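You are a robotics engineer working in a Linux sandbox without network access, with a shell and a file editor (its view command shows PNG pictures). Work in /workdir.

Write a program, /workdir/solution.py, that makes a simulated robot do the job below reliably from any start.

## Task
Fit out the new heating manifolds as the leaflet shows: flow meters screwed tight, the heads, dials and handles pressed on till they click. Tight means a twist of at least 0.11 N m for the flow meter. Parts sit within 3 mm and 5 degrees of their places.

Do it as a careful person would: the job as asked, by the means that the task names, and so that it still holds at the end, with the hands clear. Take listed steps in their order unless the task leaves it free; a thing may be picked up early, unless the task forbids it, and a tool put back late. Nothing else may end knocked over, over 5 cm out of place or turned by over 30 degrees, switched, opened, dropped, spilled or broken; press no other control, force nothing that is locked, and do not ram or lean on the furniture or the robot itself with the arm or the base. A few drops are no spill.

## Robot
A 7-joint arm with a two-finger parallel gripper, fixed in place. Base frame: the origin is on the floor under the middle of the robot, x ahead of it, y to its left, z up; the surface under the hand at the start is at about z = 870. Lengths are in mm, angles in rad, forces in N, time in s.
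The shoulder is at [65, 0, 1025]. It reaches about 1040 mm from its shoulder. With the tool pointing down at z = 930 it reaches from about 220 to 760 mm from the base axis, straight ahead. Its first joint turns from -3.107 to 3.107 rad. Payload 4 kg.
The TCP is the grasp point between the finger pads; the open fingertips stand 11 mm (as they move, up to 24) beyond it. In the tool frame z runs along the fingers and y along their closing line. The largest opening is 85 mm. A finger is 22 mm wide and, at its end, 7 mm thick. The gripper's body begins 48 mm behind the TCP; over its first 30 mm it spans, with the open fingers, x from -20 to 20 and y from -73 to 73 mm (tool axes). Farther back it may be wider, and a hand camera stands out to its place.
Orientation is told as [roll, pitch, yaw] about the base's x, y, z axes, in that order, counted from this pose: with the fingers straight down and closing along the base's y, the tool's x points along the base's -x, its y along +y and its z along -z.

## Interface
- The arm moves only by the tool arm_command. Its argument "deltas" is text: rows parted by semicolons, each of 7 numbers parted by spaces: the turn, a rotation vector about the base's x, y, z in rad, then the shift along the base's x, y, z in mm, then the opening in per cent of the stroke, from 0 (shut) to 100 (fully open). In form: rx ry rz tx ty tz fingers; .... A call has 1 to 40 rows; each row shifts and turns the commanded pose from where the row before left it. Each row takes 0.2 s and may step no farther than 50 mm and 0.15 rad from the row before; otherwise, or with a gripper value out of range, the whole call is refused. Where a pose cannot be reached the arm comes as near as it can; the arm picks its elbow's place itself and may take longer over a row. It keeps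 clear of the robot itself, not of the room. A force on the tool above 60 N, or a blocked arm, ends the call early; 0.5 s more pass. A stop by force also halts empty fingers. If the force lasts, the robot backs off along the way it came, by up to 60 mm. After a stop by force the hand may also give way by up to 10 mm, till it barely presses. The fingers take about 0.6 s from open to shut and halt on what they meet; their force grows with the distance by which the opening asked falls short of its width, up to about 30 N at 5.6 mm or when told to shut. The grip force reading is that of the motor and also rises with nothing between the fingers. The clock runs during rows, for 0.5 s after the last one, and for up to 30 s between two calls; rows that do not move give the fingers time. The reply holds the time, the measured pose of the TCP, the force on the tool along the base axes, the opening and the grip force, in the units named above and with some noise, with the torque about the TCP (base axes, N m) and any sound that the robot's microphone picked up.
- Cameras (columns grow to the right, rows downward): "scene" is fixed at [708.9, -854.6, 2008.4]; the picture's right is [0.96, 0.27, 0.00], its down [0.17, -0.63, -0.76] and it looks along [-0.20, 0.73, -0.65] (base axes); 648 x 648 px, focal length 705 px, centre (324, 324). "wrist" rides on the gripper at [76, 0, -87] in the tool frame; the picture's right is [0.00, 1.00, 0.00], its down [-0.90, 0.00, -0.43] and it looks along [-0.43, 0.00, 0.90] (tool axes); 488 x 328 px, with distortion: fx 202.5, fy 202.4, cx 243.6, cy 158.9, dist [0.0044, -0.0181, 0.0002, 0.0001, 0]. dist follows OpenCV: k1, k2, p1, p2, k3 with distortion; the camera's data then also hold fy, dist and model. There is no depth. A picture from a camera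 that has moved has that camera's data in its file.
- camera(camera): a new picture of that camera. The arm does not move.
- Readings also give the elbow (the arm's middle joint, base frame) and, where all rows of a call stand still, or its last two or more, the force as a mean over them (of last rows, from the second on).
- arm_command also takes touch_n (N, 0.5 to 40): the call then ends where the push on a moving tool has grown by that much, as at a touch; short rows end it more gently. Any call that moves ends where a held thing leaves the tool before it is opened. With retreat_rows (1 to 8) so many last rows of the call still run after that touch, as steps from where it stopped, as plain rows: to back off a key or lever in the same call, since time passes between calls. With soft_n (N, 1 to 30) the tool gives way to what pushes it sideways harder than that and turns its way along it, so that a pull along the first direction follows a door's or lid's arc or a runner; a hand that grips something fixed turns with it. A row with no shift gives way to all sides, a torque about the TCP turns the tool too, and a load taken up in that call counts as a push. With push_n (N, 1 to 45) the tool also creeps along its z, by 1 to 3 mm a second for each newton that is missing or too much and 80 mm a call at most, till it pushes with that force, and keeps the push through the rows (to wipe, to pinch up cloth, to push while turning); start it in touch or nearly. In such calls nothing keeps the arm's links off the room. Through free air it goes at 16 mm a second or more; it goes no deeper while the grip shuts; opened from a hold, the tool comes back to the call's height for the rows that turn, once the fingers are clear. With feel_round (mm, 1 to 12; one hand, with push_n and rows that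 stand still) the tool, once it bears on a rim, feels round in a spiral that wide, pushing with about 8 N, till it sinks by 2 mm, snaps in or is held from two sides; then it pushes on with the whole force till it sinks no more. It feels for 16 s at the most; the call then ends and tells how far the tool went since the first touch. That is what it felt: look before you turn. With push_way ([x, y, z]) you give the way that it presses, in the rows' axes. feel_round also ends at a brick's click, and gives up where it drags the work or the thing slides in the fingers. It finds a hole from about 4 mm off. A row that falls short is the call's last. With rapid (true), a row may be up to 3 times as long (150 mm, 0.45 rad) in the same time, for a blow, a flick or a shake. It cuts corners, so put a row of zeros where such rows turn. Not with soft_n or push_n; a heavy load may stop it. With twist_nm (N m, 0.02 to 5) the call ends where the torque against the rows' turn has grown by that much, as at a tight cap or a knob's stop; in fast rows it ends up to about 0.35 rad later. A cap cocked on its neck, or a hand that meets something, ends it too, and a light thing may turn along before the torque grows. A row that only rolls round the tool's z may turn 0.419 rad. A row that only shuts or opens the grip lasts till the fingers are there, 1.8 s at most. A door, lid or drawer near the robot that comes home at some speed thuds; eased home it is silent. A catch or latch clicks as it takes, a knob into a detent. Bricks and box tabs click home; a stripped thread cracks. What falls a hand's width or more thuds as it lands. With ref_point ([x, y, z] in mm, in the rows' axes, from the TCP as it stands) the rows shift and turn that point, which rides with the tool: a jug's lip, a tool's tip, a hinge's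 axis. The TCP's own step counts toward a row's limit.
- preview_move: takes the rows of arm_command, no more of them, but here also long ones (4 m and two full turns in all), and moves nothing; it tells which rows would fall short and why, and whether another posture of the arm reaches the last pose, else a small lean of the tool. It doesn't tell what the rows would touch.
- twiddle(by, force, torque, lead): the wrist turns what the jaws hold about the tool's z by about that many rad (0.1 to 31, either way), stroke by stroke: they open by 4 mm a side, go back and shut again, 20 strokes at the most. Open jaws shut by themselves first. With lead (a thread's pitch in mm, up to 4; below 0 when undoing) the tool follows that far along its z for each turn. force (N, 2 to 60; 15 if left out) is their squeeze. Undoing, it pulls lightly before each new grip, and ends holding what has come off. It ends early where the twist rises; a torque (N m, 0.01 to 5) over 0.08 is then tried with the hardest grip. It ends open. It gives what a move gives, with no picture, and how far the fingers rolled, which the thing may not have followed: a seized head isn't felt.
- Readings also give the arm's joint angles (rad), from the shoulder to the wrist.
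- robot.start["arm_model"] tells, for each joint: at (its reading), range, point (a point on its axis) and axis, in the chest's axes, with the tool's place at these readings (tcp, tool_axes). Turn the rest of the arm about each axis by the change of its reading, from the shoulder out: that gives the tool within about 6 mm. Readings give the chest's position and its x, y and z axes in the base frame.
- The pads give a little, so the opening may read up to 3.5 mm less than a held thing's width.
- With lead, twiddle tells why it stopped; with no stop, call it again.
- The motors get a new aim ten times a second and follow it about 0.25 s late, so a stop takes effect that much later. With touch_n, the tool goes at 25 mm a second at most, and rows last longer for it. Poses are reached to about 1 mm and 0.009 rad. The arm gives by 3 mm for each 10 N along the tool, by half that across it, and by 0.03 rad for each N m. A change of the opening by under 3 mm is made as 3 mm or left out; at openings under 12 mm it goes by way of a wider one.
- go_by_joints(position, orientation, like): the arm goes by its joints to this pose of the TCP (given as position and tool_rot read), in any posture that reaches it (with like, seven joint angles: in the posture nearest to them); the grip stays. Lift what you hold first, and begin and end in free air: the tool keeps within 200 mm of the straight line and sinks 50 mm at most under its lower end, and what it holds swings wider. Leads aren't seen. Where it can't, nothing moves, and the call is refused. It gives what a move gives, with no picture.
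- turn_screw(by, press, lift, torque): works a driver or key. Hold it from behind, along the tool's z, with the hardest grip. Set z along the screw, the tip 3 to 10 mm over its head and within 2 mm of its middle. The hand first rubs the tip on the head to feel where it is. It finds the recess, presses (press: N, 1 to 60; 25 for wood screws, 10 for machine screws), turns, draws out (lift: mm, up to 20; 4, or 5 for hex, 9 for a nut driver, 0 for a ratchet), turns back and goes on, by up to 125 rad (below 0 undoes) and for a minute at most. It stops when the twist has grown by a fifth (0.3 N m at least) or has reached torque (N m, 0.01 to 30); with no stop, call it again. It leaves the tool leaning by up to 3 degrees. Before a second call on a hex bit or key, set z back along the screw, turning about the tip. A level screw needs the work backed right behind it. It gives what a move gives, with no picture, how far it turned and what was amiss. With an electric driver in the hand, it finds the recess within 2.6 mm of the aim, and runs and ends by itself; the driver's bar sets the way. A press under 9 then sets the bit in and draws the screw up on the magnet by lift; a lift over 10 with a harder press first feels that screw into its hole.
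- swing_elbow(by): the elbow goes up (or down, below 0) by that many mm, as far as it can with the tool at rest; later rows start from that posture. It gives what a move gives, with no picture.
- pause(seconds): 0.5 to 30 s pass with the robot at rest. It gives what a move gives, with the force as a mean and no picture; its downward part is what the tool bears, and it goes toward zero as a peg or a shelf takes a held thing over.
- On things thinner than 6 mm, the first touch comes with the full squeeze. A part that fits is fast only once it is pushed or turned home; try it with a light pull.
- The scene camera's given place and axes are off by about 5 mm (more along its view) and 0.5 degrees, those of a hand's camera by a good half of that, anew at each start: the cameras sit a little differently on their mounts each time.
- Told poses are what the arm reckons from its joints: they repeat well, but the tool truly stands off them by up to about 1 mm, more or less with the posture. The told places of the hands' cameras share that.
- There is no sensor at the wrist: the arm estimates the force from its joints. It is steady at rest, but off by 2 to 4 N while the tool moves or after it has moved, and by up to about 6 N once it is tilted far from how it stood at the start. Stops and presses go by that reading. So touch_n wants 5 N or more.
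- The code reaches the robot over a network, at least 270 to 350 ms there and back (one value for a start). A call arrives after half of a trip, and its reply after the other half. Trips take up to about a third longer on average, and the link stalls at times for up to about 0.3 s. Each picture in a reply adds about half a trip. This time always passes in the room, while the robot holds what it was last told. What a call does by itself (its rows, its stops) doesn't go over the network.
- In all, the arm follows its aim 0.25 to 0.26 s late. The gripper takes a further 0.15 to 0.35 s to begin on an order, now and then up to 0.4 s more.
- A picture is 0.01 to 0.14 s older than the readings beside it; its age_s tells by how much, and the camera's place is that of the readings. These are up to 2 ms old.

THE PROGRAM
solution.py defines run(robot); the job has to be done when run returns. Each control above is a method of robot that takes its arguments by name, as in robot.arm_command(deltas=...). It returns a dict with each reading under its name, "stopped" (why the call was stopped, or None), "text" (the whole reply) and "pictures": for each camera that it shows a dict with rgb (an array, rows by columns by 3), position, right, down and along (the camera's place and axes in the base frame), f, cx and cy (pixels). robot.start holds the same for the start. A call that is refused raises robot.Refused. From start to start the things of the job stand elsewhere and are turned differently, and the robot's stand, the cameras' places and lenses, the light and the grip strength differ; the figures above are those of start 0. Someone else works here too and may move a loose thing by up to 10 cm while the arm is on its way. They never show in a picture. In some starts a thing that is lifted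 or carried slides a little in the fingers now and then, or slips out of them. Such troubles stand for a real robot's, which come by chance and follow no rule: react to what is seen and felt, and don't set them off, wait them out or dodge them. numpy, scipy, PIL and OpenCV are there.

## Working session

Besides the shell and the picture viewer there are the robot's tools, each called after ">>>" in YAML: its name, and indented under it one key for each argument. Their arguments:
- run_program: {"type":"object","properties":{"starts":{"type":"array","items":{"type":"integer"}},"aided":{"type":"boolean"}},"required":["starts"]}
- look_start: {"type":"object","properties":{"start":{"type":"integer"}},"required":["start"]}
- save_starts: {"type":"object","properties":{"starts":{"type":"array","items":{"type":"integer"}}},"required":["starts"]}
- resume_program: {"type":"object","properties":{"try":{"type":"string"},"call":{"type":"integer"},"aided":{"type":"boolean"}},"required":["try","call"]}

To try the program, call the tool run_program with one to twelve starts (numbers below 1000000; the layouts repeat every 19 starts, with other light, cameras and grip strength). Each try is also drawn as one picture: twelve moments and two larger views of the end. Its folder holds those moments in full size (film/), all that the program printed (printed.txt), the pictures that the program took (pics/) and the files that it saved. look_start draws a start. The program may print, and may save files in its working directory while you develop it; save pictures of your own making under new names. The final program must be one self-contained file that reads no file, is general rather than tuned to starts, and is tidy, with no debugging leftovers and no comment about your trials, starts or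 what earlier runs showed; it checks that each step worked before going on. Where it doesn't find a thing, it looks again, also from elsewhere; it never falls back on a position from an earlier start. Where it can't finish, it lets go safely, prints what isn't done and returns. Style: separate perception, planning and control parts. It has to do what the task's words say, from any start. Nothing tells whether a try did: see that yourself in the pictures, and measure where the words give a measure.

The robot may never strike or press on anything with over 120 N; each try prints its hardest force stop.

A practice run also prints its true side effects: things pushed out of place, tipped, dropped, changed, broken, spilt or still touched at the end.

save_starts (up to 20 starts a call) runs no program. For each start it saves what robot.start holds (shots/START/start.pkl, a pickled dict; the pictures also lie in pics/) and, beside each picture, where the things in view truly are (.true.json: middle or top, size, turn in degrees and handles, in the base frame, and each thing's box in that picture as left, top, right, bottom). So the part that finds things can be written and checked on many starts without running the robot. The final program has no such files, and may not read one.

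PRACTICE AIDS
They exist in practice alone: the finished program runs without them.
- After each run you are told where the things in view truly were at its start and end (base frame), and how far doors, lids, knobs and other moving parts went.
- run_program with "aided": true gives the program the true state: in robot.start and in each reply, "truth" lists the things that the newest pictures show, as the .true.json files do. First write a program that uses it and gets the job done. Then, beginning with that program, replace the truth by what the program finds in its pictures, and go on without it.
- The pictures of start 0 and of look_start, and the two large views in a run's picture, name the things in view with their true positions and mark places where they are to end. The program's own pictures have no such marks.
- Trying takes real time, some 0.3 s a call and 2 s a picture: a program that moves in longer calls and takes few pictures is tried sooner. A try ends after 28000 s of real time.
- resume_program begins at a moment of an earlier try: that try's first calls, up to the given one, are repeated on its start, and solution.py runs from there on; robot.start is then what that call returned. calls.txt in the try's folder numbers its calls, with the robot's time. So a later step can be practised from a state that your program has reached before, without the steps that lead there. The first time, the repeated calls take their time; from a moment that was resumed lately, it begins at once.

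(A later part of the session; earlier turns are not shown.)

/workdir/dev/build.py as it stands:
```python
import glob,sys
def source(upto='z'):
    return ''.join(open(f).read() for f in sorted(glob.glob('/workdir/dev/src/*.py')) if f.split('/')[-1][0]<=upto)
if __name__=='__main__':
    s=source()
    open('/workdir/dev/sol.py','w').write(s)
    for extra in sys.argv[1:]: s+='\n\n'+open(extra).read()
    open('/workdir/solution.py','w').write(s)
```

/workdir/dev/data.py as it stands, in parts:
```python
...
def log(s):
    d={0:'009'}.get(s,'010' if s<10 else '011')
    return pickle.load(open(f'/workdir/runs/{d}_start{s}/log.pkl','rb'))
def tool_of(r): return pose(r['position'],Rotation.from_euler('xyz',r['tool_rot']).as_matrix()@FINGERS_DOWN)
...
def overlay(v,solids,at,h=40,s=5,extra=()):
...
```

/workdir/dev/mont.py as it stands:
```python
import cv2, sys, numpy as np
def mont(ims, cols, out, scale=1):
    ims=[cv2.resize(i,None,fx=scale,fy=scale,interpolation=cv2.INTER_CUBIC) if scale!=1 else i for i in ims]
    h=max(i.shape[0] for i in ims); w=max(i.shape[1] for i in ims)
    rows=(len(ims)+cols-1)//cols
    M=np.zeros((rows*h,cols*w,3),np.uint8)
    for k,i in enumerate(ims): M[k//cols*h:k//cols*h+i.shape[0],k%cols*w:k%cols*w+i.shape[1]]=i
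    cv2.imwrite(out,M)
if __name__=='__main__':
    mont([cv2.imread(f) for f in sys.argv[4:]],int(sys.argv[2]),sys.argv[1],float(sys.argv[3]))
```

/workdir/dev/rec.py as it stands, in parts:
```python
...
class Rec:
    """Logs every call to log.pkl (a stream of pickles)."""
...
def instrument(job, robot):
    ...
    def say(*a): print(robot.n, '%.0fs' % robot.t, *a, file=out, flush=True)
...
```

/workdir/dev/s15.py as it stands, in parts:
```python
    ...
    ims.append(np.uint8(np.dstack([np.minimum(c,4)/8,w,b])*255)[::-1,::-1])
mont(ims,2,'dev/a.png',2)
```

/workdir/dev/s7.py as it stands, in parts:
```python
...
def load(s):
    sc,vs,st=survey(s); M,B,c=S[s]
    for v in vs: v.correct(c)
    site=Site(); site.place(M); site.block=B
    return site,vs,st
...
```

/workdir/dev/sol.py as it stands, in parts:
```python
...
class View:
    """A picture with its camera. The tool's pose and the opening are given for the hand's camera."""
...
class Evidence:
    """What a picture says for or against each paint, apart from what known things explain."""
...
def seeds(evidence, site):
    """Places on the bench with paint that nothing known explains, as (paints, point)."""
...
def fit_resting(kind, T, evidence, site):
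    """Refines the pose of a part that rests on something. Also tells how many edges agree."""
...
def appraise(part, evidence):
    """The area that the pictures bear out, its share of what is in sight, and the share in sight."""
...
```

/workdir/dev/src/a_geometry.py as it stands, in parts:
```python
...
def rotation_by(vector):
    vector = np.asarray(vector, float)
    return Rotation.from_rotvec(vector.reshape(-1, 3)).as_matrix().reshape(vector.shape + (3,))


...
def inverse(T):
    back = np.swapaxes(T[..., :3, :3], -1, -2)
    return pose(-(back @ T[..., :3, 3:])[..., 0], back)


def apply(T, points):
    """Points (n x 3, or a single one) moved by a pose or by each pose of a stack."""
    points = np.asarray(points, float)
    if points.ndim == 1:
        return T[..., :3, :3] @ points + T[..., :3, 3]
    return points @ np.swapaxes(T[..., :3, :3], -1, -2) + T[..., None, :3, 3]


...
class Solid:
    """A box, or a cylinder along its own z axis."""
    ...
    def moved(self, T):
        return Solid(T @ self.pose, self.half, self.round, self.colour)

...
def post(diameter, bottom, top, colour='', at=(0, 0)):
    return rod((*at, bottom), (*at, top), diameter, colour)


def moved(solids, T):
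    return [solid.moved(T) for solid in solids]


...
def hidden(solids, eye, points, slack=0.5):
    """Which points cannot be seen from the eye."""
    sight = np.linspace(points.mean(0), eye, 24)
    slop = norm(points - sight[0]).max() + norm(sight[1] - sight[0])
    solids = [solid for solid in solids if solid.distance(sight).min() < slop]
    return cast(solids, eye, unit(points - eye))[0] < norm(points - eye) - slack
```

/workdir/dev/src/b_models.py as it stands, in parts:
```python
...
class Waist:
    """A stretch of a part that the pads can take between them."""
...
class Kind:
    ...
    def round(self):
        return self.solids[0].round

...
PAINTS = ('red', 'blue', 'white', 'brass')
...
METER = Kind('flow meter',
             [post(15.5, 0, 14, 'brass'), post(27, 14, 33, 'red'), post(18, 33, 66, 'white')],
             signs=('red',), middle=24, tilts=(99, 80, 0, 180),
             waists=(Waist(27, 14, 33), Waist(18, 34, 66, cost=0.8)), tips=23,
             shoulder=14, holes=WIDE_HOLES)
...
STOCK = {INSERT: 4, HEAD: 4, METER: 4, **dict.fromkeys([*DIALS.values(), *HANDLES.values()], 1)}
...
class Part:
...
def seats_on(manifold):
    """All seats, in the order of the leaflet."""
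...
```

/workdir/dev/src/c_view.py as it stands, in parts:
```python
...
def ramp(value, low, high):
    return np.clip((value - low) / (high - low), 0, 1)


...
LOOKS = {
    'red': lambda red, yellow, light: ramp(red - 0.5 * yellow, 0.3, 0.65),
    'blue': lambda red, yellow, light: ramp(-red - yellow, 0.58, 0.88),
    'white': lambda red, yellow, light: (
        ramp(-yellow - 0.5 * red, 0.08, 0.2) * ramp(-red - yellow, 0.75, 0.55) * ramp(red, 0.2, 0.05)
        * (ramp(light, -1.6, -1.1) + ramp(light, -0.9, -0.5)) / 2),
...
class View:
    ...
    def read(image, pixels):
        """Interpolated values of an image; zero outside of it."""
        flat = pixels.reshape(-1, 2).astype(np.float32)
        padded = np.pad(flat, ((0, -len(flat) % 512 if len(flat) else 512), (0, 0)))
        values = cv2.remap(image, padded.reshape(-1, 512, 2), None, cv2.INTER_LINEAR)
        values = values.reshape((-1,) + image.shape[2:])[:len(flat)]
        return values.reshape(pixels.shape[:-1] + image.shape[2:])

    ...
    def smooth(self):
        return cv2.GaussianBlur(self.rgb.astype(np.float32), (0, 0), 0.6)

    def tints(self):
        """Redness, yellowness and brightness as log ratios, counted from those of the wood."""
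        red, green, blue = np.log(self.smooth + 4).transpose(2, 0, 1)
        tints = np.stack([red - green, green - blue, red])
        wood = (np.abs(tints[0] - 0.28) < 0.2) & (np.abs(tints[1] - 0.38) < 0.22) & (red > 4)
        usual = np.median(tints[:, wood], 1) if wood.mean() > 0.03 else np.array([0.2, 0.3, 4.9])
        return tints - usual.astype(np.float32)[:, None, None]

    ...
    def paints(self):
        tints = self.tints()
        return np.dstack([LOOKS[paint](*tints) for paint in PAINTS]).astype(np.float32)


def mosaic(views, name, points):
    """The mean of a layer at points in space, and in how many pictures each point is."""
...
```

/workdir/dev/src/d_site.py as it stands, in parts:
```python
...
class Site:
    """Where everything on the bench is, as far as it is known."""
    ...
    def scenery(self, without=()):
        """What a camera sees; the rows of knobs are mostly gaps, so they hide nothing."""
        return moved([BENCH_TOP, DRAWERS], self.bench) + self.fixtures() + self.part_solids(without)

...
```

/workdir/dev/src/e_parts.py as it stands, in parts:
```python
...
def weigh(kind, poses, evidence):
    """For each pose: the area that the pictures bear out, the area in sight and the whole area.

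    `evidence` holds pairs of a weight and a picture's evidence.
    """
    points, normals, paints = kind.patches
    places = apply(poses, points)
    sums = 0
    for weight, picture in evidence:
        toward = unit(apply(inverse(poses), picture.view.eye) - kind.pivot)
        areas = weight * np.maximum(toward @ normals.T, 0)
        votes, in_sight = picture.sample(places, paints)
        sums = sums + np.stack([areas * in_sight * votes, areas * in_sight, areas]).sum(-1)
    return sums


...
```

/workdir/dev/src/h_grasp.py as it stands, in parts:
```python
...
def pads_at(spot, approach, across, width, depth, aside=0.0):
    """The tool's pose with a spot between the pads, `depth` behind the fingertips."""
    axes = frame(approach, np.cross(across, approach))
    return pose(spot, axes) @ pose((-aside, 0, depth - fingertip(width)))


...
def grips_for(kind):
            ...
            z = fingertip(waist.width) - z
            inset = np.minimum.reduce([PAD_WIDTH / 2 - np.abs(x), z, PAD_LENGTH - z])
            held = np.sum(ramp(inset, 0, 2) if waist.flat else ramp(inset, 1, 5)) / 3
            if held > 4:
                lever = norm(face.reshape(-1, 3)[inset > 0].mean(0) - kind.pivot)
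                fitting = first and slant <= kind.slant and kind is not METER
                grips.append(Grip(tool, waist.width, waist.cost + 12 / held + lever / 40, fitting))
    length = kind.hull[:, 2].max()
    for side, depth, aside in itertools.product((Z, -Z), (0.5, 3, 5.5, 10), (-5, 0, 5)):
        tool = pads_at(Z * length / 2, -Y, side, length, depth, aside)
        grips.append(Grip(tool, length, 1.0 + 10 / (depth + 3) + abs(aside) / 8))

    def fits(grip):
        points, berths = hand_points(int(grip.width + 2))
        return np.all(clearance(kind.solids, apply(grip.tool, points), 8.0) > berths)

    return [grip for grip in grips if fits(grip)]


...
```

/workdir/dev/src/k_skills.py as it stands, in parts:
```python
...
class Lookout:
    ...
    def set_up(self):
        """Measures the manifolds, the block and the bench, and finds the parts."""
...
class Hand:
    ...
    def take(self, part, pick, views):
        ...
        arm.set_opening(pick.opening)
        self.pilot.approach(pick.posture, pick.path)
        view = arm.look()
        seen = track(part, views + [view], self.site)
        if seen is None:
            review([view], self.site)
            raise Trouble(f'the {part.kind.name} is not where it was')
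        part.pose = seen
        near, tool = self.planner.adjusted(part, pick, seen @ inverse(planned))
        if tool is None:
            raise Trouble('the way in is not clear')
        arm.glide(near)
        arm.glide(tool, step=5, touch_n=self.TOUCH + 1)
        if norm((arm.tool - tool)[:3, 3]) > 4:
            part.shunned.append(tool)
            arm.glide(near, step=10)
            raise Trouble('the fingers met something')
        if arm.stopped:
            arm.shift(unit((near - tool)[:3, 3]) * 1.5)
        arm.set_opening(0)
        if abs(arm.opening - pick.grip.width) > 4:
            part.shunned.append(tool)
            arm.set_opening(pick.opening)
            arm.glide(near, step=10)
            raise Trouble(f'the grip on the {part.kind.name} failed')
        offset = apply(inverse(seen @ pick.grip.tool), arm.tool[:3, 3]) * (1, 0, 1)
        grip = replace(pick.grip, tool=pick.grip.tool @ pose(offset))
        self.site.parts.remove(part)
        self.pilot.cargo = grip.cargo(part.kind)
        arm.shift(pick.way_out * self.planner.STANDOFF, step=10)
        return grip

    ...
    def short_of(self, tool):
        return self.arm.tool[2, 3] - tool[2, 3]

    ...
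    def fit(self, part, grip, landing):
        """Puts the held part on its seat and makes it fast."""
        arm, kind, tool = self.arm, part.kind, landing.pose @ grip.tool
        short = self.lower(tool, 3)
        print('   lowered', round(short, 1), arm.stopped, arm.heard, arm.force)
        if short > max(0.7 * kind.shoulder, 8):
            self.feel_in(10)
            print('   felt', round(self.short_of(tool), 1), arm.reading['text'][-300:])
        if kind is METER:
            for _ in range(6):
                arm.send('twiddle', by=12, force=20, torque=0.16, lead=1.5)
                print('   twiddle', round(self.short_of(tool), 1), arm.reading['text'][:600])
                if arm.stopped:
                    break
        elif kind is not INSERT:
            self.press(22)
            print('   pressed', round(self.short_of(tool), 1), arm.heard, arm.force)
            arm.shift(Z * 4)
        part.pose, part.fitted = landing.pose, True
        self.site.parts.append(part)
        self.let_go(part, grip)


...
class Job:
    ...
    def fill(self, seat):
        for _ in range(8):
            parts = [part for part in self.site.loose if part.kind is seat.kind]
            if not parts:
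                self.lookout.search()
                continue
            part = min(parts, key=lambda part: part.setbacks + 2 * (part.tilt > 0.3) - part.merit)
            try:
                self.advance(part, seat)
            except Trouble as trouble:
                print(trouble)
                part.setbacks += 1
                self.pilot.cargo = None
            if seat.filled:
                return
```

```bash
cd /workdir && cat runs/012_start2/trace.txt; sort -k1,1n /tmp/mon.txt | tail -3; ls runs/012_start2
```

```text
50 115s setup 9s [-130.   -99.5] -0.00deg clutter [] 658 valve head[-72, -552, 20] t90 m0.81; valve head[-34, -338, 19] t90 m0.83; valve head[3, -511, 19] t90 m0.85; valve head[97, -409, 19] t90 m0.74; red dial[39, 388, 23] t0 m0.87; red handle[225, -620, 7] t90 m0.91; blue handle[24, -659, 7] t90 m0.79; blue dial[-86, 401, 25] t7 m0.70; flow meter[159, -33, 15] t99 m0.78; flow meter[130, 150, 15] t99 m0.83; flow meter[-111, 271, 15] t99 m0.68; flow meter[8, 0, 36] t0 m0.92; valve insert[227, 220, 21] t4 m0.80; valve insert[169, 265, 20] t5 m0.86; valve insert[-25, 380, 19] t0 m0.75
53 127s   TROUBLE in advance the flow meter is not where it was
55 130s  plan flow meter[130, 150, 15] t99 m0.80 c9.1 w27/43 sl105 lean6 -> flat99 [172, 100, 19] 1.3s
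64 146s   took w26.7 flow meter[130, 150, 15] t99 m0.80
70 158s   inhand [-1.   0.5 12.6] [ -0.4 -27.9   0.7] m0.33 w26.7
74 162s   inhand [-6.  -0.2 14.2] [ 0.7 13.4 -1. ] m0.48 w26.7
78 167s   inhand [-1.6 -0.   2.6] [ 0.   2.7 -0.1] m0.56 w26.7
80 176s   lowered 11.0 None  [ 0.2 -0.8  1.1]
89 191s  plan flow meter[159, -33, 15] t99 m0.72 c8.5 w27/43 sl75 lean26 -> hole0 [-29, 227, 11] 0.9s
97 208s   took w26.4 flow meter[159, -33, 12] t96 m0.72
103 219s   inhand [2.1 0.3 5.2] [ -0.5 -28.2   0.8] m0.39 w26.4
109 233s   inhand [-0.5 -0.1 10.3] [-0.3 -2.2  0.3] m0.32 w26.4
111 237s   lowered 9.7 touch  [-0.1  0.   1. ]
118 247s   TROUBLE in advance the flow meter is not where it was
120 250s  plan flow meter[164, -212, 15] t99 m0.74 c7.1 w27/43 sl60 lean39 -> hole0 [-29, 167, 11] 0.7s
129 267s   took w26.7 flow meter[163, -212, 15] t99 m0.74
135 280s   inhand [-9.   0.4  6.4] [ -0.3 -18.7   0.4] m0.47 w26.7
141 295s   inhand [-0.2  0.2 -1.1] [-0.8 -2.6  0.7] m0.48 w26.7
143 299s   lowered 10.5 touch  [-1.4  0.1  1.5]
150 308s   TROUBLE in advance the flow meter is not where it was
153 313s  plan flow meter[143, 117, 15] t99 m0.77 c7.9 w27/43 sl75 lean24 -> hole0 [-29, 227, 11] 0.8s
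162 333s   took w26.7 flow meter[142, 116, 10] t94 m0.77
167 342s   inhand [-0.4  0.1 11.3] [  0.3 -36.1  -0.6] m0.30 w26.7
169 346s   lowered 17.6 touch  [-2.   0.7 -2.2]
170 360s   felt [-9.3, -3.3, -0.1] None 
177 370s   TROUBLE in advance the flow meter is not where it was
180 375s  plan flow meter[156, -195, 15] t99 m0.72 c7.1 w27/43 sl60 lean39 -> hole0 [-29, 167, 11] 0.8s
190 398s   took w26.4 flow meter[156, -195, 15] t99 m0.72
197 412s   inhand [-9.4  0.7  8. ] [ -0.  -14.8   0. ] m0.47 w26.4
203 426s   inhand [2.  0.3 1.7] [-0.7 -4.1  0.6] m0.42 w26.4
205 431s   lowered 11.6 touch  [-1.3  0.3  1.1]
212 440s   TROUBLE in advance the flow meter is not where it was
214 443s  plan flow meter[164, -187, 15] t99 m0.67 c7.1 w27/43 sl60 lean39 -> hole0 [-29, 167, 11] 0.8s
223 460s   took w26.7 flow meter[164, -188, 15] t99 m0.67
228 473s   TROUBLE in advance the flow meter slipped out
232 481s  plan flow meter[-109, 279, 15] t99 m0.66 c8.4 w18/34 sl45 lean54 -> hole0 [-29, 167, 11] 0.5s
243 502s   took w16.7 flow meter[-109, 279, 15] t99 m0.66
249 516s   inhand [-13.1  -0.2  -9.9] [  0. -34.  -0.] m0.42 w16.7
256 533s   inhand [ 0.6 -0.   0.7] [ 0.  1. -0.] m0.39 w16.7
258 536s   lowered 26.1 touch  [-1.6 -0.8 -0.4]
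264 544s   TROUBLE in advance the flow meter is not where it was
266 548s  plan flow meter[182, 176, 14] t98 m0.63 c9.5 w27/43 sl120 lean22 -> flat99 [160, 164, 19] 0.5s
276 569s   took w26.4 flow meter[182, 176, 11] t94 m0.63
282 585s   TROUBLE in advance the hand did not get there
308 640s search blue handle[24, -659, 7] t90 m0.79; valve head[-72, -552, 20] t90 m0.80; valve head[97, -409, 19] t90 m0.84; valve head[2, -511, 19] t90 m0.89; valve head[-34, -337, 19] t90 m0.76; red handle[226, -620, 7] t90 m0.95; red dial[39, 388, 24] t0 m0.84; blue dial[-86, 401, 25] t8 m0.72; flow meter[161, -207, 15] t99 m0.81; flow meter[135, 215, 15] t99 m0.87; flow meter[-11, 216, 49] t0 m0.75; flow meter[8, 0, 36] t0 m0.87; valve insert[227, 220, 21] t4 m0.84; valve insert[168, 265, 21] t2 m0.76; valve insert[-106, 130, 21] t2 m0.63; valve insert[-25, 379, 19] t0 m0.74
311 651s  plan flow meter[8, 0, 36] t0 m0.87 c0.9 w27/43 sl0 lean0 -> fit0 [-42, -108, 62] 0.4s
321 670s   took w26.7 flow meter[8, 0, 36] t0 m0.87
327 682s   inhand [-1.3 -0.   4.5] [-0.2  0.6 -0. ] m0.83 w26.7
329 687s   lowered 1.9 touch  [0.4 2.  1.4]
338 796s  plan blue handle[25, -659, 7] t90 m0.92 c7.1 w54/70 sl45 lean45 -> flat0 [-40, -680, -1] 1.1s
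343 807s   TROUBLE in take the blue handle is not where it was
343 807s   TROUBLE in advance the blue handle is not where it was
347 815s  plan blue handle[90, -724, 7] t90 m0.81 NONE 0.4s
347 815s   TROUBLE in advance no grip on the blue handle
349 817s  plan blue handle[90, -724, 7] t90 m0.83 NONE 0.6s
349 817s   TROUBLE in advance no grip on the blue handle
351 819s  plan blue handle[90, -724, 7] t90 m0.80 NONE 0.5s
351 819s   TROUBLE in advance no grip on the blue handle
353 822s  plan blue handle[90, -724, 7] t90 m0.81 NONE 0.5s
353 822s   TROUBLE in advance no grip on the blue handle
355 824s  plan blue handle[90, -724, 7] t90 m0.82 NONE 0.5s
355 824s   TROUBLE in advance no grip on the blue handle
357 826s  plan blue handle[90, -724, 7] t90 m0.81 NONE 0.5s
357 826s   TROUBLE in advance no grip on the blue handle
359 829s  plan blue handle[90, -724, 7] t90 m0.83 NONE 0.5s
359 829s   TROUBLE in advance no grip on the blue handle
363 839s  plan blue dial[-86, 400, 23] t0 m0.99 c0.2 w40/56 sl0 lean0 -> fit0 [42, 0, 60] 0.7s
373 859s   took w39.7 blue dial[-86, 400, 23] t0 m0.99
379 871s   inhand [-1.2  0.1 -0.2] [ 0.1 -0.4  0. ] m0.87 w39.7
381 875s   lowered 10.7 touch  [-0.8 -0.8  2. ]
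386 882s cpu 45.769899653
calls.txt
film
film.png
log.pkl
pics
printed.txt
solution.py
trace.txt
```

View /workdir/runs/012_start2/film.png

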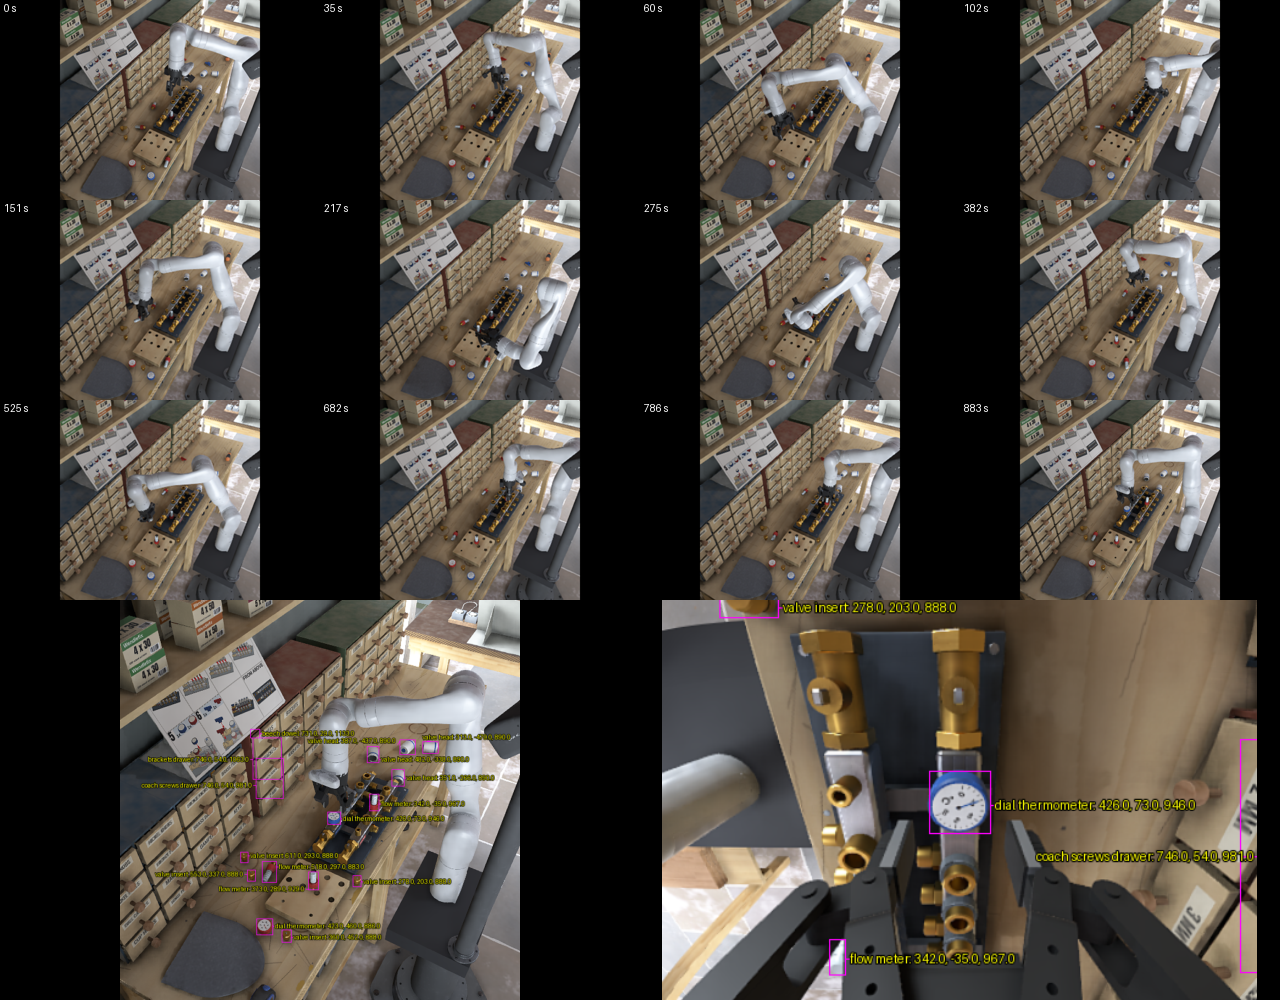

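```bash
cd /workdir && export OMP_NUM_THREADS=1 && cat > dev/L.py <<'EOF'
from data import *
import os,time
K={k.name:k for k in STOCK}
def run_dir(tag):
    tag=str(tag)
    if '_' in tag:
        a,b=tag.split('_'); return f'/workdir/runs/{int(a):03d}_start{b}'
    return sorted(glob.glob(f'/workdir/runs/*_start{tag}'))[-1]
def stream(tag):
    f=open(run_dir(tag)+'/log.pkl','rb'); out=[]
    while True:
        try: out.append(pickle.load(f))
        except Exception: return out
def site_of(d):
    s=Site(); s.manifold,s.bench,s.block,s.bare=d['M'],d['bench'],d['block'],d['bare']
    s.clutter=[Solid(p,h,True,'any') for p,h in d['clutter']]
    s.parts=[Part(K[n],T,m,f) for n,T,m,f in d['parts']]; return s
class Log:
    def __init__(s,tag):
        s.items=stream(tag); s.start=s.items[0][2]; s.pics={}; s.calls={}; s.sites=[]; s.inhand=[]; n=0; last=s.start; s.correction=np.eye(4)
        for name,kw,r in s.items[1:]:
            if name=='site': s.sites.append((n,kw,r)); s.correction=r['correction']; continue
            if name=='inhand': s.inhand.append((n,kw,r)); continue
            n+=1; s.calls[n]=(name,kw,r)
            if isinstance(r,str): continue
            if 'grip_width' in r: last=r
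            if name=='camera' and kw['camera']=='wrist': s.pics[n]=(r['pictures']['wrist'],tool_of(last),min(85,max(0,last['grip_width'])))
    def view(s,n): return View(*s.pics[n],s.correction)
    def site(s,n): return site_of([r for m,kw,r in s.sites if m<=n][-1])
    def show(s,a,b):
        M=inverse(s.sites[0][2]['M'])
        for n in range(a,b+1):
            name,kw,r=s.calls[n]
            k={x:y for x,y in kw.items() if x not in('deltas','like','position','orientation','push_way')}
            if isinstance(r,str) or name=='camera': print(n,name,r if isinstance(r,str) else ''); continue
            T=M@tool_of(r); extra={x:y for x,y in r.items() if y and x not in ('time','position','tool_rot','ft_force','torque','grip_width','finger_force','joint angles','elbow','chest position','chest axes','text','pictures','mean force','truth')}
            print(n,name[:6],k,T[:3,3].round(1),'z',T[:3,2].round(2),'F',r['ft_force'],'w',r['grip_width'],str(extra)[:150])
EOF
cat > dev/i1.py <<'EOF'
from L import *
L=Log(sys.argv[1]); ims=[]
print(L.correction[:3,3].round(1))
for n,kw,r in [L.inhand[i] for i in eval(sys.argv[2])]:
    v=L.view(n); k=K[kw['kind']]
    im=overlay(v,moved(k.solids,r['T']),apply(r['T'],k.pivot),70,3,moved(k.solids,r['S'])); cv2.putText(im,str(n),(5,20),0,.7,(255,255,255),2); ims.append(im)
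mont(ims,4,'dev/a.png')
EOF
python3 dev/i1.py 2 "[0,3,5,7,8,10,-2,-1]"
```

```text
[-0.7  0.2 -3.1]
```

View /workdir/dev/a.png

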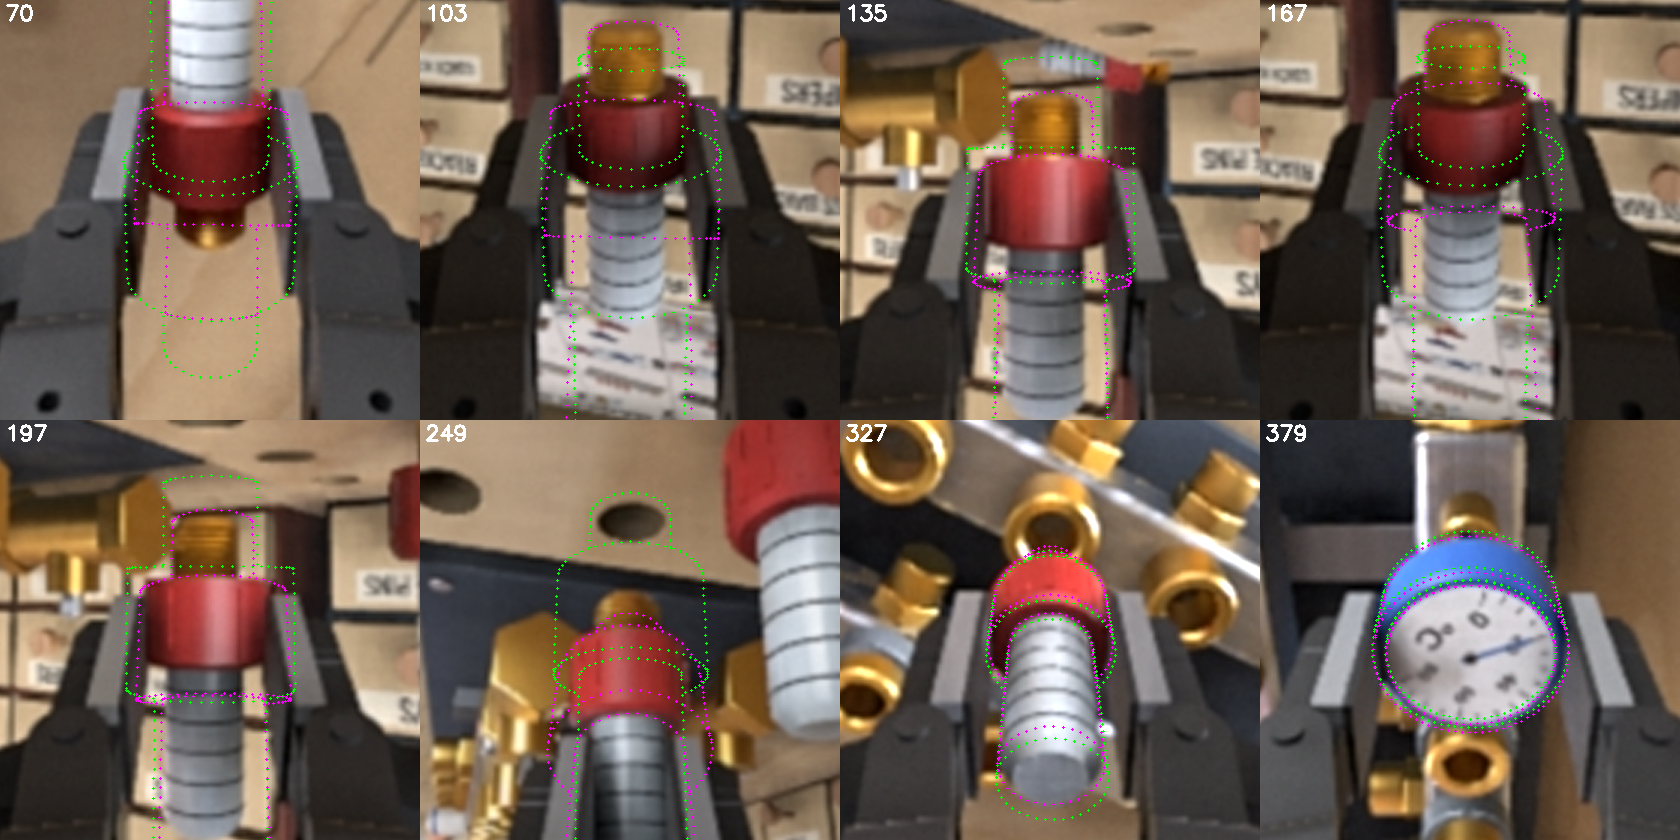

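```bash
cd /workdir && export OMP_NUM_THREADS=1 && sed -i 's/offset = apply(inverse(seen @ pick.grip.tool), arm.tool\[:3, 3\]) \* (1, 0, 1)/offset = apply(inverse(change @ pick.path[2]), arm.tool[:3, 3]) * (1, 0, 1)/; s/near, tool = self.planner.adjusted(part, pick, seen @ inverse(planned))/change = seen @ inverse(planned)\n        near, tool = self.planner.adjusted(part, pick, change)/' dev/src/k_skills.py && python3 dev/build.py && cat > dev/i2.py <<'EOF'
from L import *
L=Log('12_2'); site=L.site(52); ims=[]
p=[p for p in site.parts if p.kind is METER and p.tilt<.3][0]
for n in (53,310,316):
    if n not in L.pics: n=min(L.pics,key=lambda m:abs(m-n))
    v=L.view(n); ims.append(overlay(v,p.solids,p.middle,50,4))
    ev=[Evidence(v,site.scenery([p]))]
    T,m=fit_resting(p.kind,p.pose,ev,site); print(n,appraise(p,ev),m,[(a,apply(inverse(site.manifold),b).round()) for a,b in seeds(ev,site)][:4])
# raw close-ups of the held meter
for n in (135,197,70,103):
    v=L.view(n); ims.append(overlay(v,[],apply(v.tool,(0,0,10)),50,4))
mont(ims,4,'dev/a.png')
L.show(272,282)
EOF
python3 dev/i2.py
```

```text
53 (np.float64(-199.48810941364877), np.float64(-0.2738933092352551), np.float64(1.0)) 0.9518072289156626 [({'white', 'red'}, array([ 6.,  0., 32.])), ({'brass'}, array([-102.,  124.,   19.])), ({'white'}, array([-74.,  76.,  32.])), ({'white'}, array([-74.,  48.,  32.]))]
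311 (np.float64(259.2235723489434), np.float64(0.25621388935062706), np.float64(1.0)) 0.8705832743800522 [({'white', 'red'}, array([-2.,  4., 32.])), ({'white'}, array([-70.,  60.,  32.])), ({'brass', 'red'}, array([138., 221.,  19.])), ({'white'}, array([-10.,  92.,  32.]))]
317 (np.float64(172.02305371557458), np.float64(0.16786986318265934), np.float64(0.8066400401978246)) 0.9894736842105263 [({'white', 'red'}, array([-10.,   0.,  32.])), ({'white'}, array([-38., 164.,  45.])), ({'white', 'brass', 'red'}, array([-10., 205.,  45.])), ({'white'}, array([ 70., -28.,  32.]))]
272 camera 
273 arm_co {} [169.4 154.9  69.4] z [ 0.22  0.39 -0.9 ] F [-1.3, 0.3, -0.5] w 43.7 {"joints allow a turn about the tool's z of": [4.712, -3.316]}
274 arm_co {'touch_n': 8.0} [177.  169.   26.7] z [ 0.22  0.38 -0.9 ] F [-1.4, -0.4, -0.2] w 43.7 {"joints allow a turn about the tool's z of": [4.712, -3.316]}
275 arm_co {} [176.9 168.8  26.6] z [ 0.22  0.38 -0.9 ] F [-1.6, -0.5, -0.1] w 26.4 {"joints allow a turn about the tool's z of": [4.712, -3.316]}
276 arm_co {} [177.6 168.5  71.7] z [ 0.22  0.38 -0.9 ] F [-1.8, 0.3, -2.8] w 26.4 {"joints allow a turn about the tool's z of": [4.538, -3.316]}
277 arm_co {} [176.8 168.7 132. ] z [ 0.22  0.38 -0.9 ] F [-0.5, -0.6, -2.0] w 26.4 {"joints allow a turn about the tool's z of": [4.538, -3.316]}
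278 go_by_ {} [ 70.1 258.1 215.4] z [ 0.15  0.57 -0.81] F [-0.1, -0.3, -2.0] w 26.4 {}
279 go_by_ {} [ 85.9 234.8 170.3] z [ 0.01  0.32 -0.95] F [-2.3, 1.1, -0.6] w 26.4 {}
280 go_by_ {} [118.7 191.3 140.5] z [-0.03 -0.01 -1.  ] F [-2.1, 0.8, -0.6] w 26.4 {}
281 go_by_ {} [159.8 147.7 135.8] z [ 0.   -0.36 -0.93] F [-0.3, 0.9, 0.0] w 26.4 {}
282 arm_co {} [159.8 147.1  68.8] z [ 0.   -0.36 -0.93] F [-0.8, 0.4, -0.9] w 0.0 {'stopped': 'stopped in row 4: the held thing left the tool; the commanded pose is now the measured one', "joints allow a turn about the tool's z of":
```

View /workdir/dev/a.png

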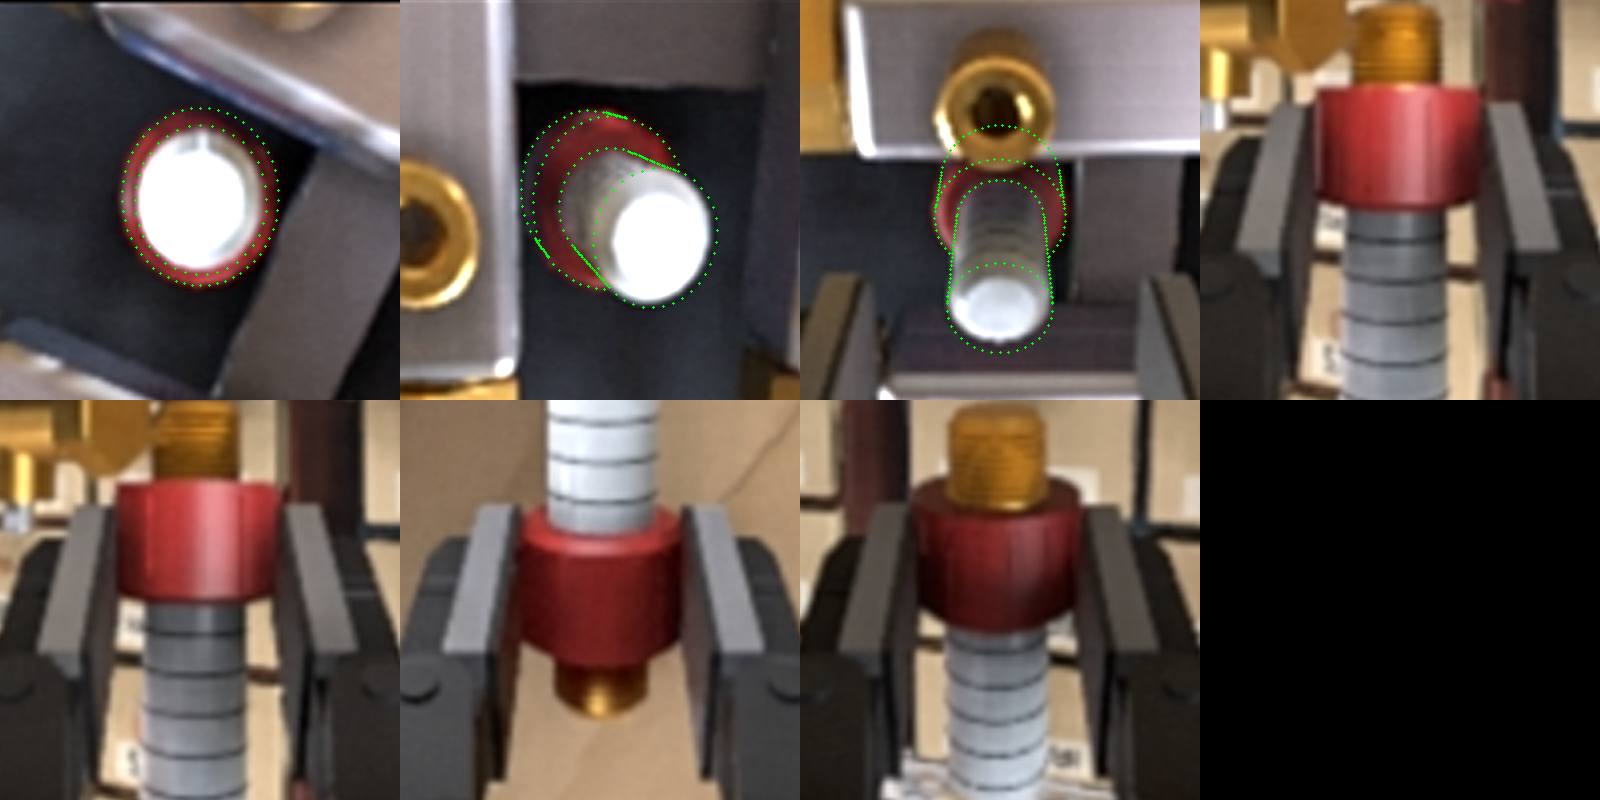

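```bash
cd /workdir && export OMP_NUM_THREADS=1 && python3 - <<'EOF'
p='dev/src/c_view.py'; s=open(p).read()
s=s.replace('''        tints = self.tints()
        return np.dstack([LOOKS[paint](*tints) for paint in PAINTS]).astype(np.float32)
''','''        tints = self.tints()
        shares = {paint: LOOKS[paint](*tints) for paint in PAINTS}
        shares['white'] = np.maximum(shares['white'], ramp(self.smooth.min(-1), 200, 225))
        return np.dstack(list(shares.values())).astype(np.float32)
''')
open(p,'w').write(s)
p='dev/src/e_parts.py'; s=open(p).read()
s=s.replace('''        areas = weight * np.maximum(toward @ normals.T, 0)
''','''        areas = weight * np.maximum(toward @ normals.T, 0)
        if len(poses) == 1:
            areas *= ~hidden(kind.solids, apply(inverse(poses[0]), picture.view.eye), points)
''')
s=s.replace('''    `evidence` holds pairs of a weight and a picture's evidence.
''','''    `evidence` holds pairs of a weight and a picture's evidence. What a part hides of
    itself is allowed for only where a single pose is weighed.
''')
open(p,'w').write(s)
p='dev/src/b_models.py'; s=open(p).read()
s=s.replace('''[post(15.5, 0, 14, 'brass'), post(27, 14, 33, 'red'), post(18, 33, 66, 'white')],''','''[post(15, 0, 14, 'brass'), post(27, 14, 33, 'red'), post(17.5, 33, 63.5, 'white'),
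              post(13.5, 63.5, 66, 'white')],''')
s=s.replace("Waist(18, 34, 66, cost=0.8)","Waist(17.5, 34, 63, cost=0.8)")
open(p,'w').write(s)
p='dev/src/h_grasp.py'; s=open(p).read()
s=s.replace('''    for side, depth, aside in itertools.product((Z, -Z), (0.5, 3, 5.5, 10), (-5, 0, 5)):
        tool = pads_at(Z * length / 2, -Y, side, length, depth, aside)
''','''    swings = (0,) if kind.round else np.radians(np.arange(-60, 61, 15))
    for side, swing, depth, aside in itertools.product((Z, -Z), swings, (0.5, 3, 5.5, 10), (-6, 0, 6)):
        tool = pads_at(Z * length / 2, rotation_by(Z * swing) @ -Y, side, length, depth, aside)
''')
open(p,'w').write(s)
p='dev/src/k_skills.py'; s=open(p).read()
s=s.replace("print('   lowered', round(short, 1), arm.stopped, arm.heard, arm.force)\n        ","")
s=s.replace("print('   felt', round(self.short_of(tool), 1), arm.reading['text'][-300:])","say('   felt', round(self.short_of(tool), 1))")
s=s.replace("print('   twiddle', round(self.short_of(tool), 1), arm.reading['text'][:600])","say('   twiddle', round(self.short_of(tool), 1), arm.reading['fingers rolled'], arm.stopped, arm.heard)")
s=s.replace("print('   pressed'","say('   pressed'").replace("                print(trouble)\n","")
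open(p,'w').write(s)
EOF
cat dev/rec.py > dev/x1.py; cat >> dev/x1.py <<'EOF'
def run(robot):
    robot = Rec(robot); job = Job(robot); say = instrument(job, robot)
    job.lookout.set_up()
    seats = seats_on(job.site.manifold)
    for i in (0, 4, 8, 9, 14, 15, 12):
        job.fill(seats[i])
    say('cpu', time.process_time())
EOF
python3 dev/build.py dev/x1.py
```

```text
(no output)
```

>>> run_program:
  starts: [2,4,9]

```text
start 2: the program ran to its end; ended at 1286 s after 543 calls; force stops 0; side effects: none; picture: runs/013_start2/film.png
truly, at the start (base frame, mm): valve insert middle [553.0, 337.0, 888.0], turned -16.0 degrees; valve insert middle [360.0, 452.0, 888.0], turned 124.0 degrees; valve insert middle [278.0, 203.0, 888.0], turned -101.0 degrees; valve insert middle [611.0, 293.0, 888.0], turned 103.0 degrees; flow meter middle [392.0, 73.0, 915.0], turned -1.0 degrees; valve head middle [482.0, -338.0, 890.0], turned 113.0 degrees; flow meter middle [524.0, 225.0, 883.0], turned 16.0 degrees; valve head middle [387.0, -437.0, 890.0], turned -99.0 degrees; flow meter middle [546.0, 30.0, 883.0], turned -74.0 degrees; valve head middle [313.0, -479.0, 890.0], turned -158.0 degrees; flow meter middle [271.0, 353.0, 883.0], turned 101.0 degrees; valve head middle [351.0, -266.0, 890.0], turned -161.0 degrees; dial thermometer middle [423.0, 460.0, 886.0], turned -2.0 degrees; wing handle middle [609.0, -545.0, 878.0], turned -14.0 degrees; dial thermometer middle [299.0, 473.0, 886.0], turned 150.0 degrees; wing handle middle [408.0, -588.0, 878.0], turned 157.0 degrees
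truly, at the end (base frame, mm): valve insert middle [360.0, 452.0, 888.0], turned 124.0 degrees; valve insert middle [278.0, 203.0, 888.0], turned -101.0 degrees; valve insert middle [611.0, 293.0, 888.0], turned 103.0 degrees; flow meter middle [342.0, 15.0, 967.0], turned -85.0 degrees; valve head middle [482.0, -338.0, 890.0], turned 113.0 degrees; flow meter middle [524.0, 225.0, 883.0], turned 16.0 degrees; valve head middle [426.0, -10.0, 964.0], turned 19.0 degrees; flow meter middle [342.0, -35.0, 967.0], turned 44.0 degrees; valve head middle [313.0, -479.0, 890.0], turned -158.0 degrees; flow meter middle [271.0, 353.0, 883.0], turned 101.0 degrees; valve head middle [351.0, -266.0, 890.0], turned -161.0 degrees; dial thermometer middle [423.0, 460.0, 886.0], turned -2.0 degrees; wing handle middle [472.0, -479.0, 884.0], turned 145.0 degrees; dial thermometer middle [426.0, 73.0, 946.0], turned 43.0 degrees; wing handle middle [338.0, -608.0, 884.0], turned -75.0 degrees; coach screws drawer middle [746.0, 54.0, 981.0], slid to 0.0 (shut 0.0, open 160.0)
truly, parts that move: coach screws drawer slides from 0 (shut) to 160 (open) mm: 0 at the start, 0 to 0 on the way, 0 at the end

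start 4: the program ran to its end; ended at 1333 s after 535 calls; force stops 0; side effects: none; picture: runs/013_start4/film.png
truly, at the start (base frame, mm): valve insert middle [377.0, 401.0, 888.0], turned 130.0 degrees; valve insert middle [489.0, 464.0, 888.0], turned -137.0 degrees; valve insert middle [382.0, 306.0, 888.0], turned -106.0 degrees; valve insert middle [652.0, 83.0, 888.0], turned 95.0 degrees; flow meter middle [599.0, 284.0, 883.0], turned -118.0 degrees; valve head middle [593.0, -71.0, 890.0], turned -135.0 degrees; flow meter middle [492.0, 93.0, 895.0], turned 93.0 degrees; valve head middle [419.0, -497.0, 890.0], turned 84.0 degrees; flow meter middle [581.0, 386.0, 883.0], turned -85.0 degrees; valve head middle [560.0, -397.0, 890.0], turned -136.0 degrees; flow meter middle [609.0, 235.0, 883.0], turned 65.0 degrees; valve head middle [540.0, -497.0, 890.0], turned -112.0 degrees; dial thermometer middle [388.0, 111.0, 886.0], turned -171.0 degrees; wing handle middle [486.0, -582.0, 878.0], turned 144.0 degrees; dial thermometer middle [420.0, 514.0, 886.0], turned -157.0 degrees; wing handle middle [530.0, -298.0, 878.0], turned 44.0 degrees
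truly, at the end (base frame, mm): valve insert middle [377.0, 401.0, 888.0], turned 130.0 degrees; valve insert middle [489.0, 464.0, 888.0], turned -137.0 degrees; valve insert middle [382.0, 306.0, 888.0], turned -106.0 degrees; flow meter middle [442.0, -35.0, 967.0], turned 33.0 degrees; valve head middle [593.0, -71.0, 890.0], turned -135.0 degrees; flow meter middle [642.0, 116.0, 884.0], turned 144.0 degrees; valve head middle [526.0, -11.0, 964.0], turned 112.0 degrees; flow meter middle [442.0, 15.0, 967.0], turned 130.0 degrees; valve head middle [560.0, -397.0, 890.0], turned -136.0 degrees; flow meter middle [417.0, -391.0, 884.0], turned -67.0 degrees; valve head middle [540.0, -497.0, 890.0], turned -112.0 degrees; dial thermometer middle [388.0, 111.0, 886.0], turned -171.0 degrees; wing handle middle [442.0, 122.0, 952.0], turned 95.0 degrees; dial thermometer middle [526.0, 73.0, 946.0], turned -133.0 degrees; wing handle middle [526.0, 156.0, 951.0], turned -91.0 degrees; coach screws drawer middle [846.0, 54.0, 981.0], slid to 0.0 (shut 0.0, open 160.0)
truly, parts that move: coach screws drawer slides from 0 (shut) to 160 (open) mm: 0 at the start, 0 to 0 on the way, 0 at the end

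start 9: the program ran to its end; ended at 1081 s after 433 calls; force stops 0; side effects: none; picture: runs/013_start9/film.png
truly, at the start (base frame, mm): valve insert middle [547.0, 174.0, 888.0], turned -163.0 degrees; valve insert middle [615.0, 22.0, 888.0], turned 69.0 degrees; valve insert middle [552.0, 107.0, 888.0], turned -85.0 degrees; valve insert middle [529.0, 289.0, 888.0], turned 96.0 degrees; flow meter middle [454.0, 441.0, 883.0], turned -34.0 degrees; valve head middle [419.0, -433.0, 890.0], turned 58.0 degrees; flow meter middle [544.0, 1.0, 883.0], turned -29.0 degrees; valve head middle [452.0, -344.0, 890.0], turned 157.0 degrees; flow meter middle [575.0, 380.0, 883.0], turned 130.0 degrees; valve head middle [653.0, -163.0, 890.0], turned -37.0 degrees; flow meter middle [541.0, -51.0, 883.0], turned 49.0 degrees; valve head middle [642.0, -422.0, 890.0], turned 8.0 degrees; dial thermometer middle [655.0, 159.0, 886.0], turned 54.0 degrees; wing handle middle [603.0, -289.0, 878.0], turned -18.0 degrees; dial thermometer middle [402.0, 304.0, 895.0], turned 107.0 degrees; wing handle middle [520.0, -249.0, 878.0], turned 82.0 degrees
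truly, at the end (base frame, mm): valve insert middle [547.0, 174.0, 888.0], turned -163.0 degrees; valve insert middle [552.0, 107.0, 888.0], turned -85.0 degrees; valve insert middle [529.0, 289.0, 888.0], turned 96.0 degrees; flow meter middle [454.0, 441.0, 883.0], turned -34.0 degrees; valve head middle [419.0, -433.0, 890.0], turned 58.0 degrees; flow meter middle [392.0, -35.0, 967.0], turned 92.0 degrees; flow meter middle [392.0, 15.0, 967.0], turned 160.0 degrees; valve head middle [653.0, -163.0, 890.0], turned -37.0 degrees; flow meter middle [593.0, -76.0, 883.0], turned -30.0 degrees; valve head middle [476.0, -10.0, 964.0], turned 8.0 degrees; dial thermometer middle [655.0, 159.0, 886.0], turned 54.0 degrees; wing handle middle [392.0, 138.0, 950.0], turned 89.0 degrees; dial thermometer middle [476.0, 73.0, 946.0], turned 33.0 degrees; wing handle middle [475.0, 154.0, 952.0], turned -89.0 degrees; coach screws drawer middle [796.0, 54.0, 981.0], slid to 0.0 (shut 0.0, open 160.0); brackets drawer middle [796.0, 54.0, 1063.0], slid to 0.0 (shut 0.0, open 160.0)
truly, parts that move: coach screws drawer slides from 0 (shut) to 160 (open) mm: 0 at the start, 0 to 0 on the way, 0 at the end; brackets drawer slides from 0 (shut) to 160 (open) mm: 0 at the start, 0 to 0 on the way, 0 at the end
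```

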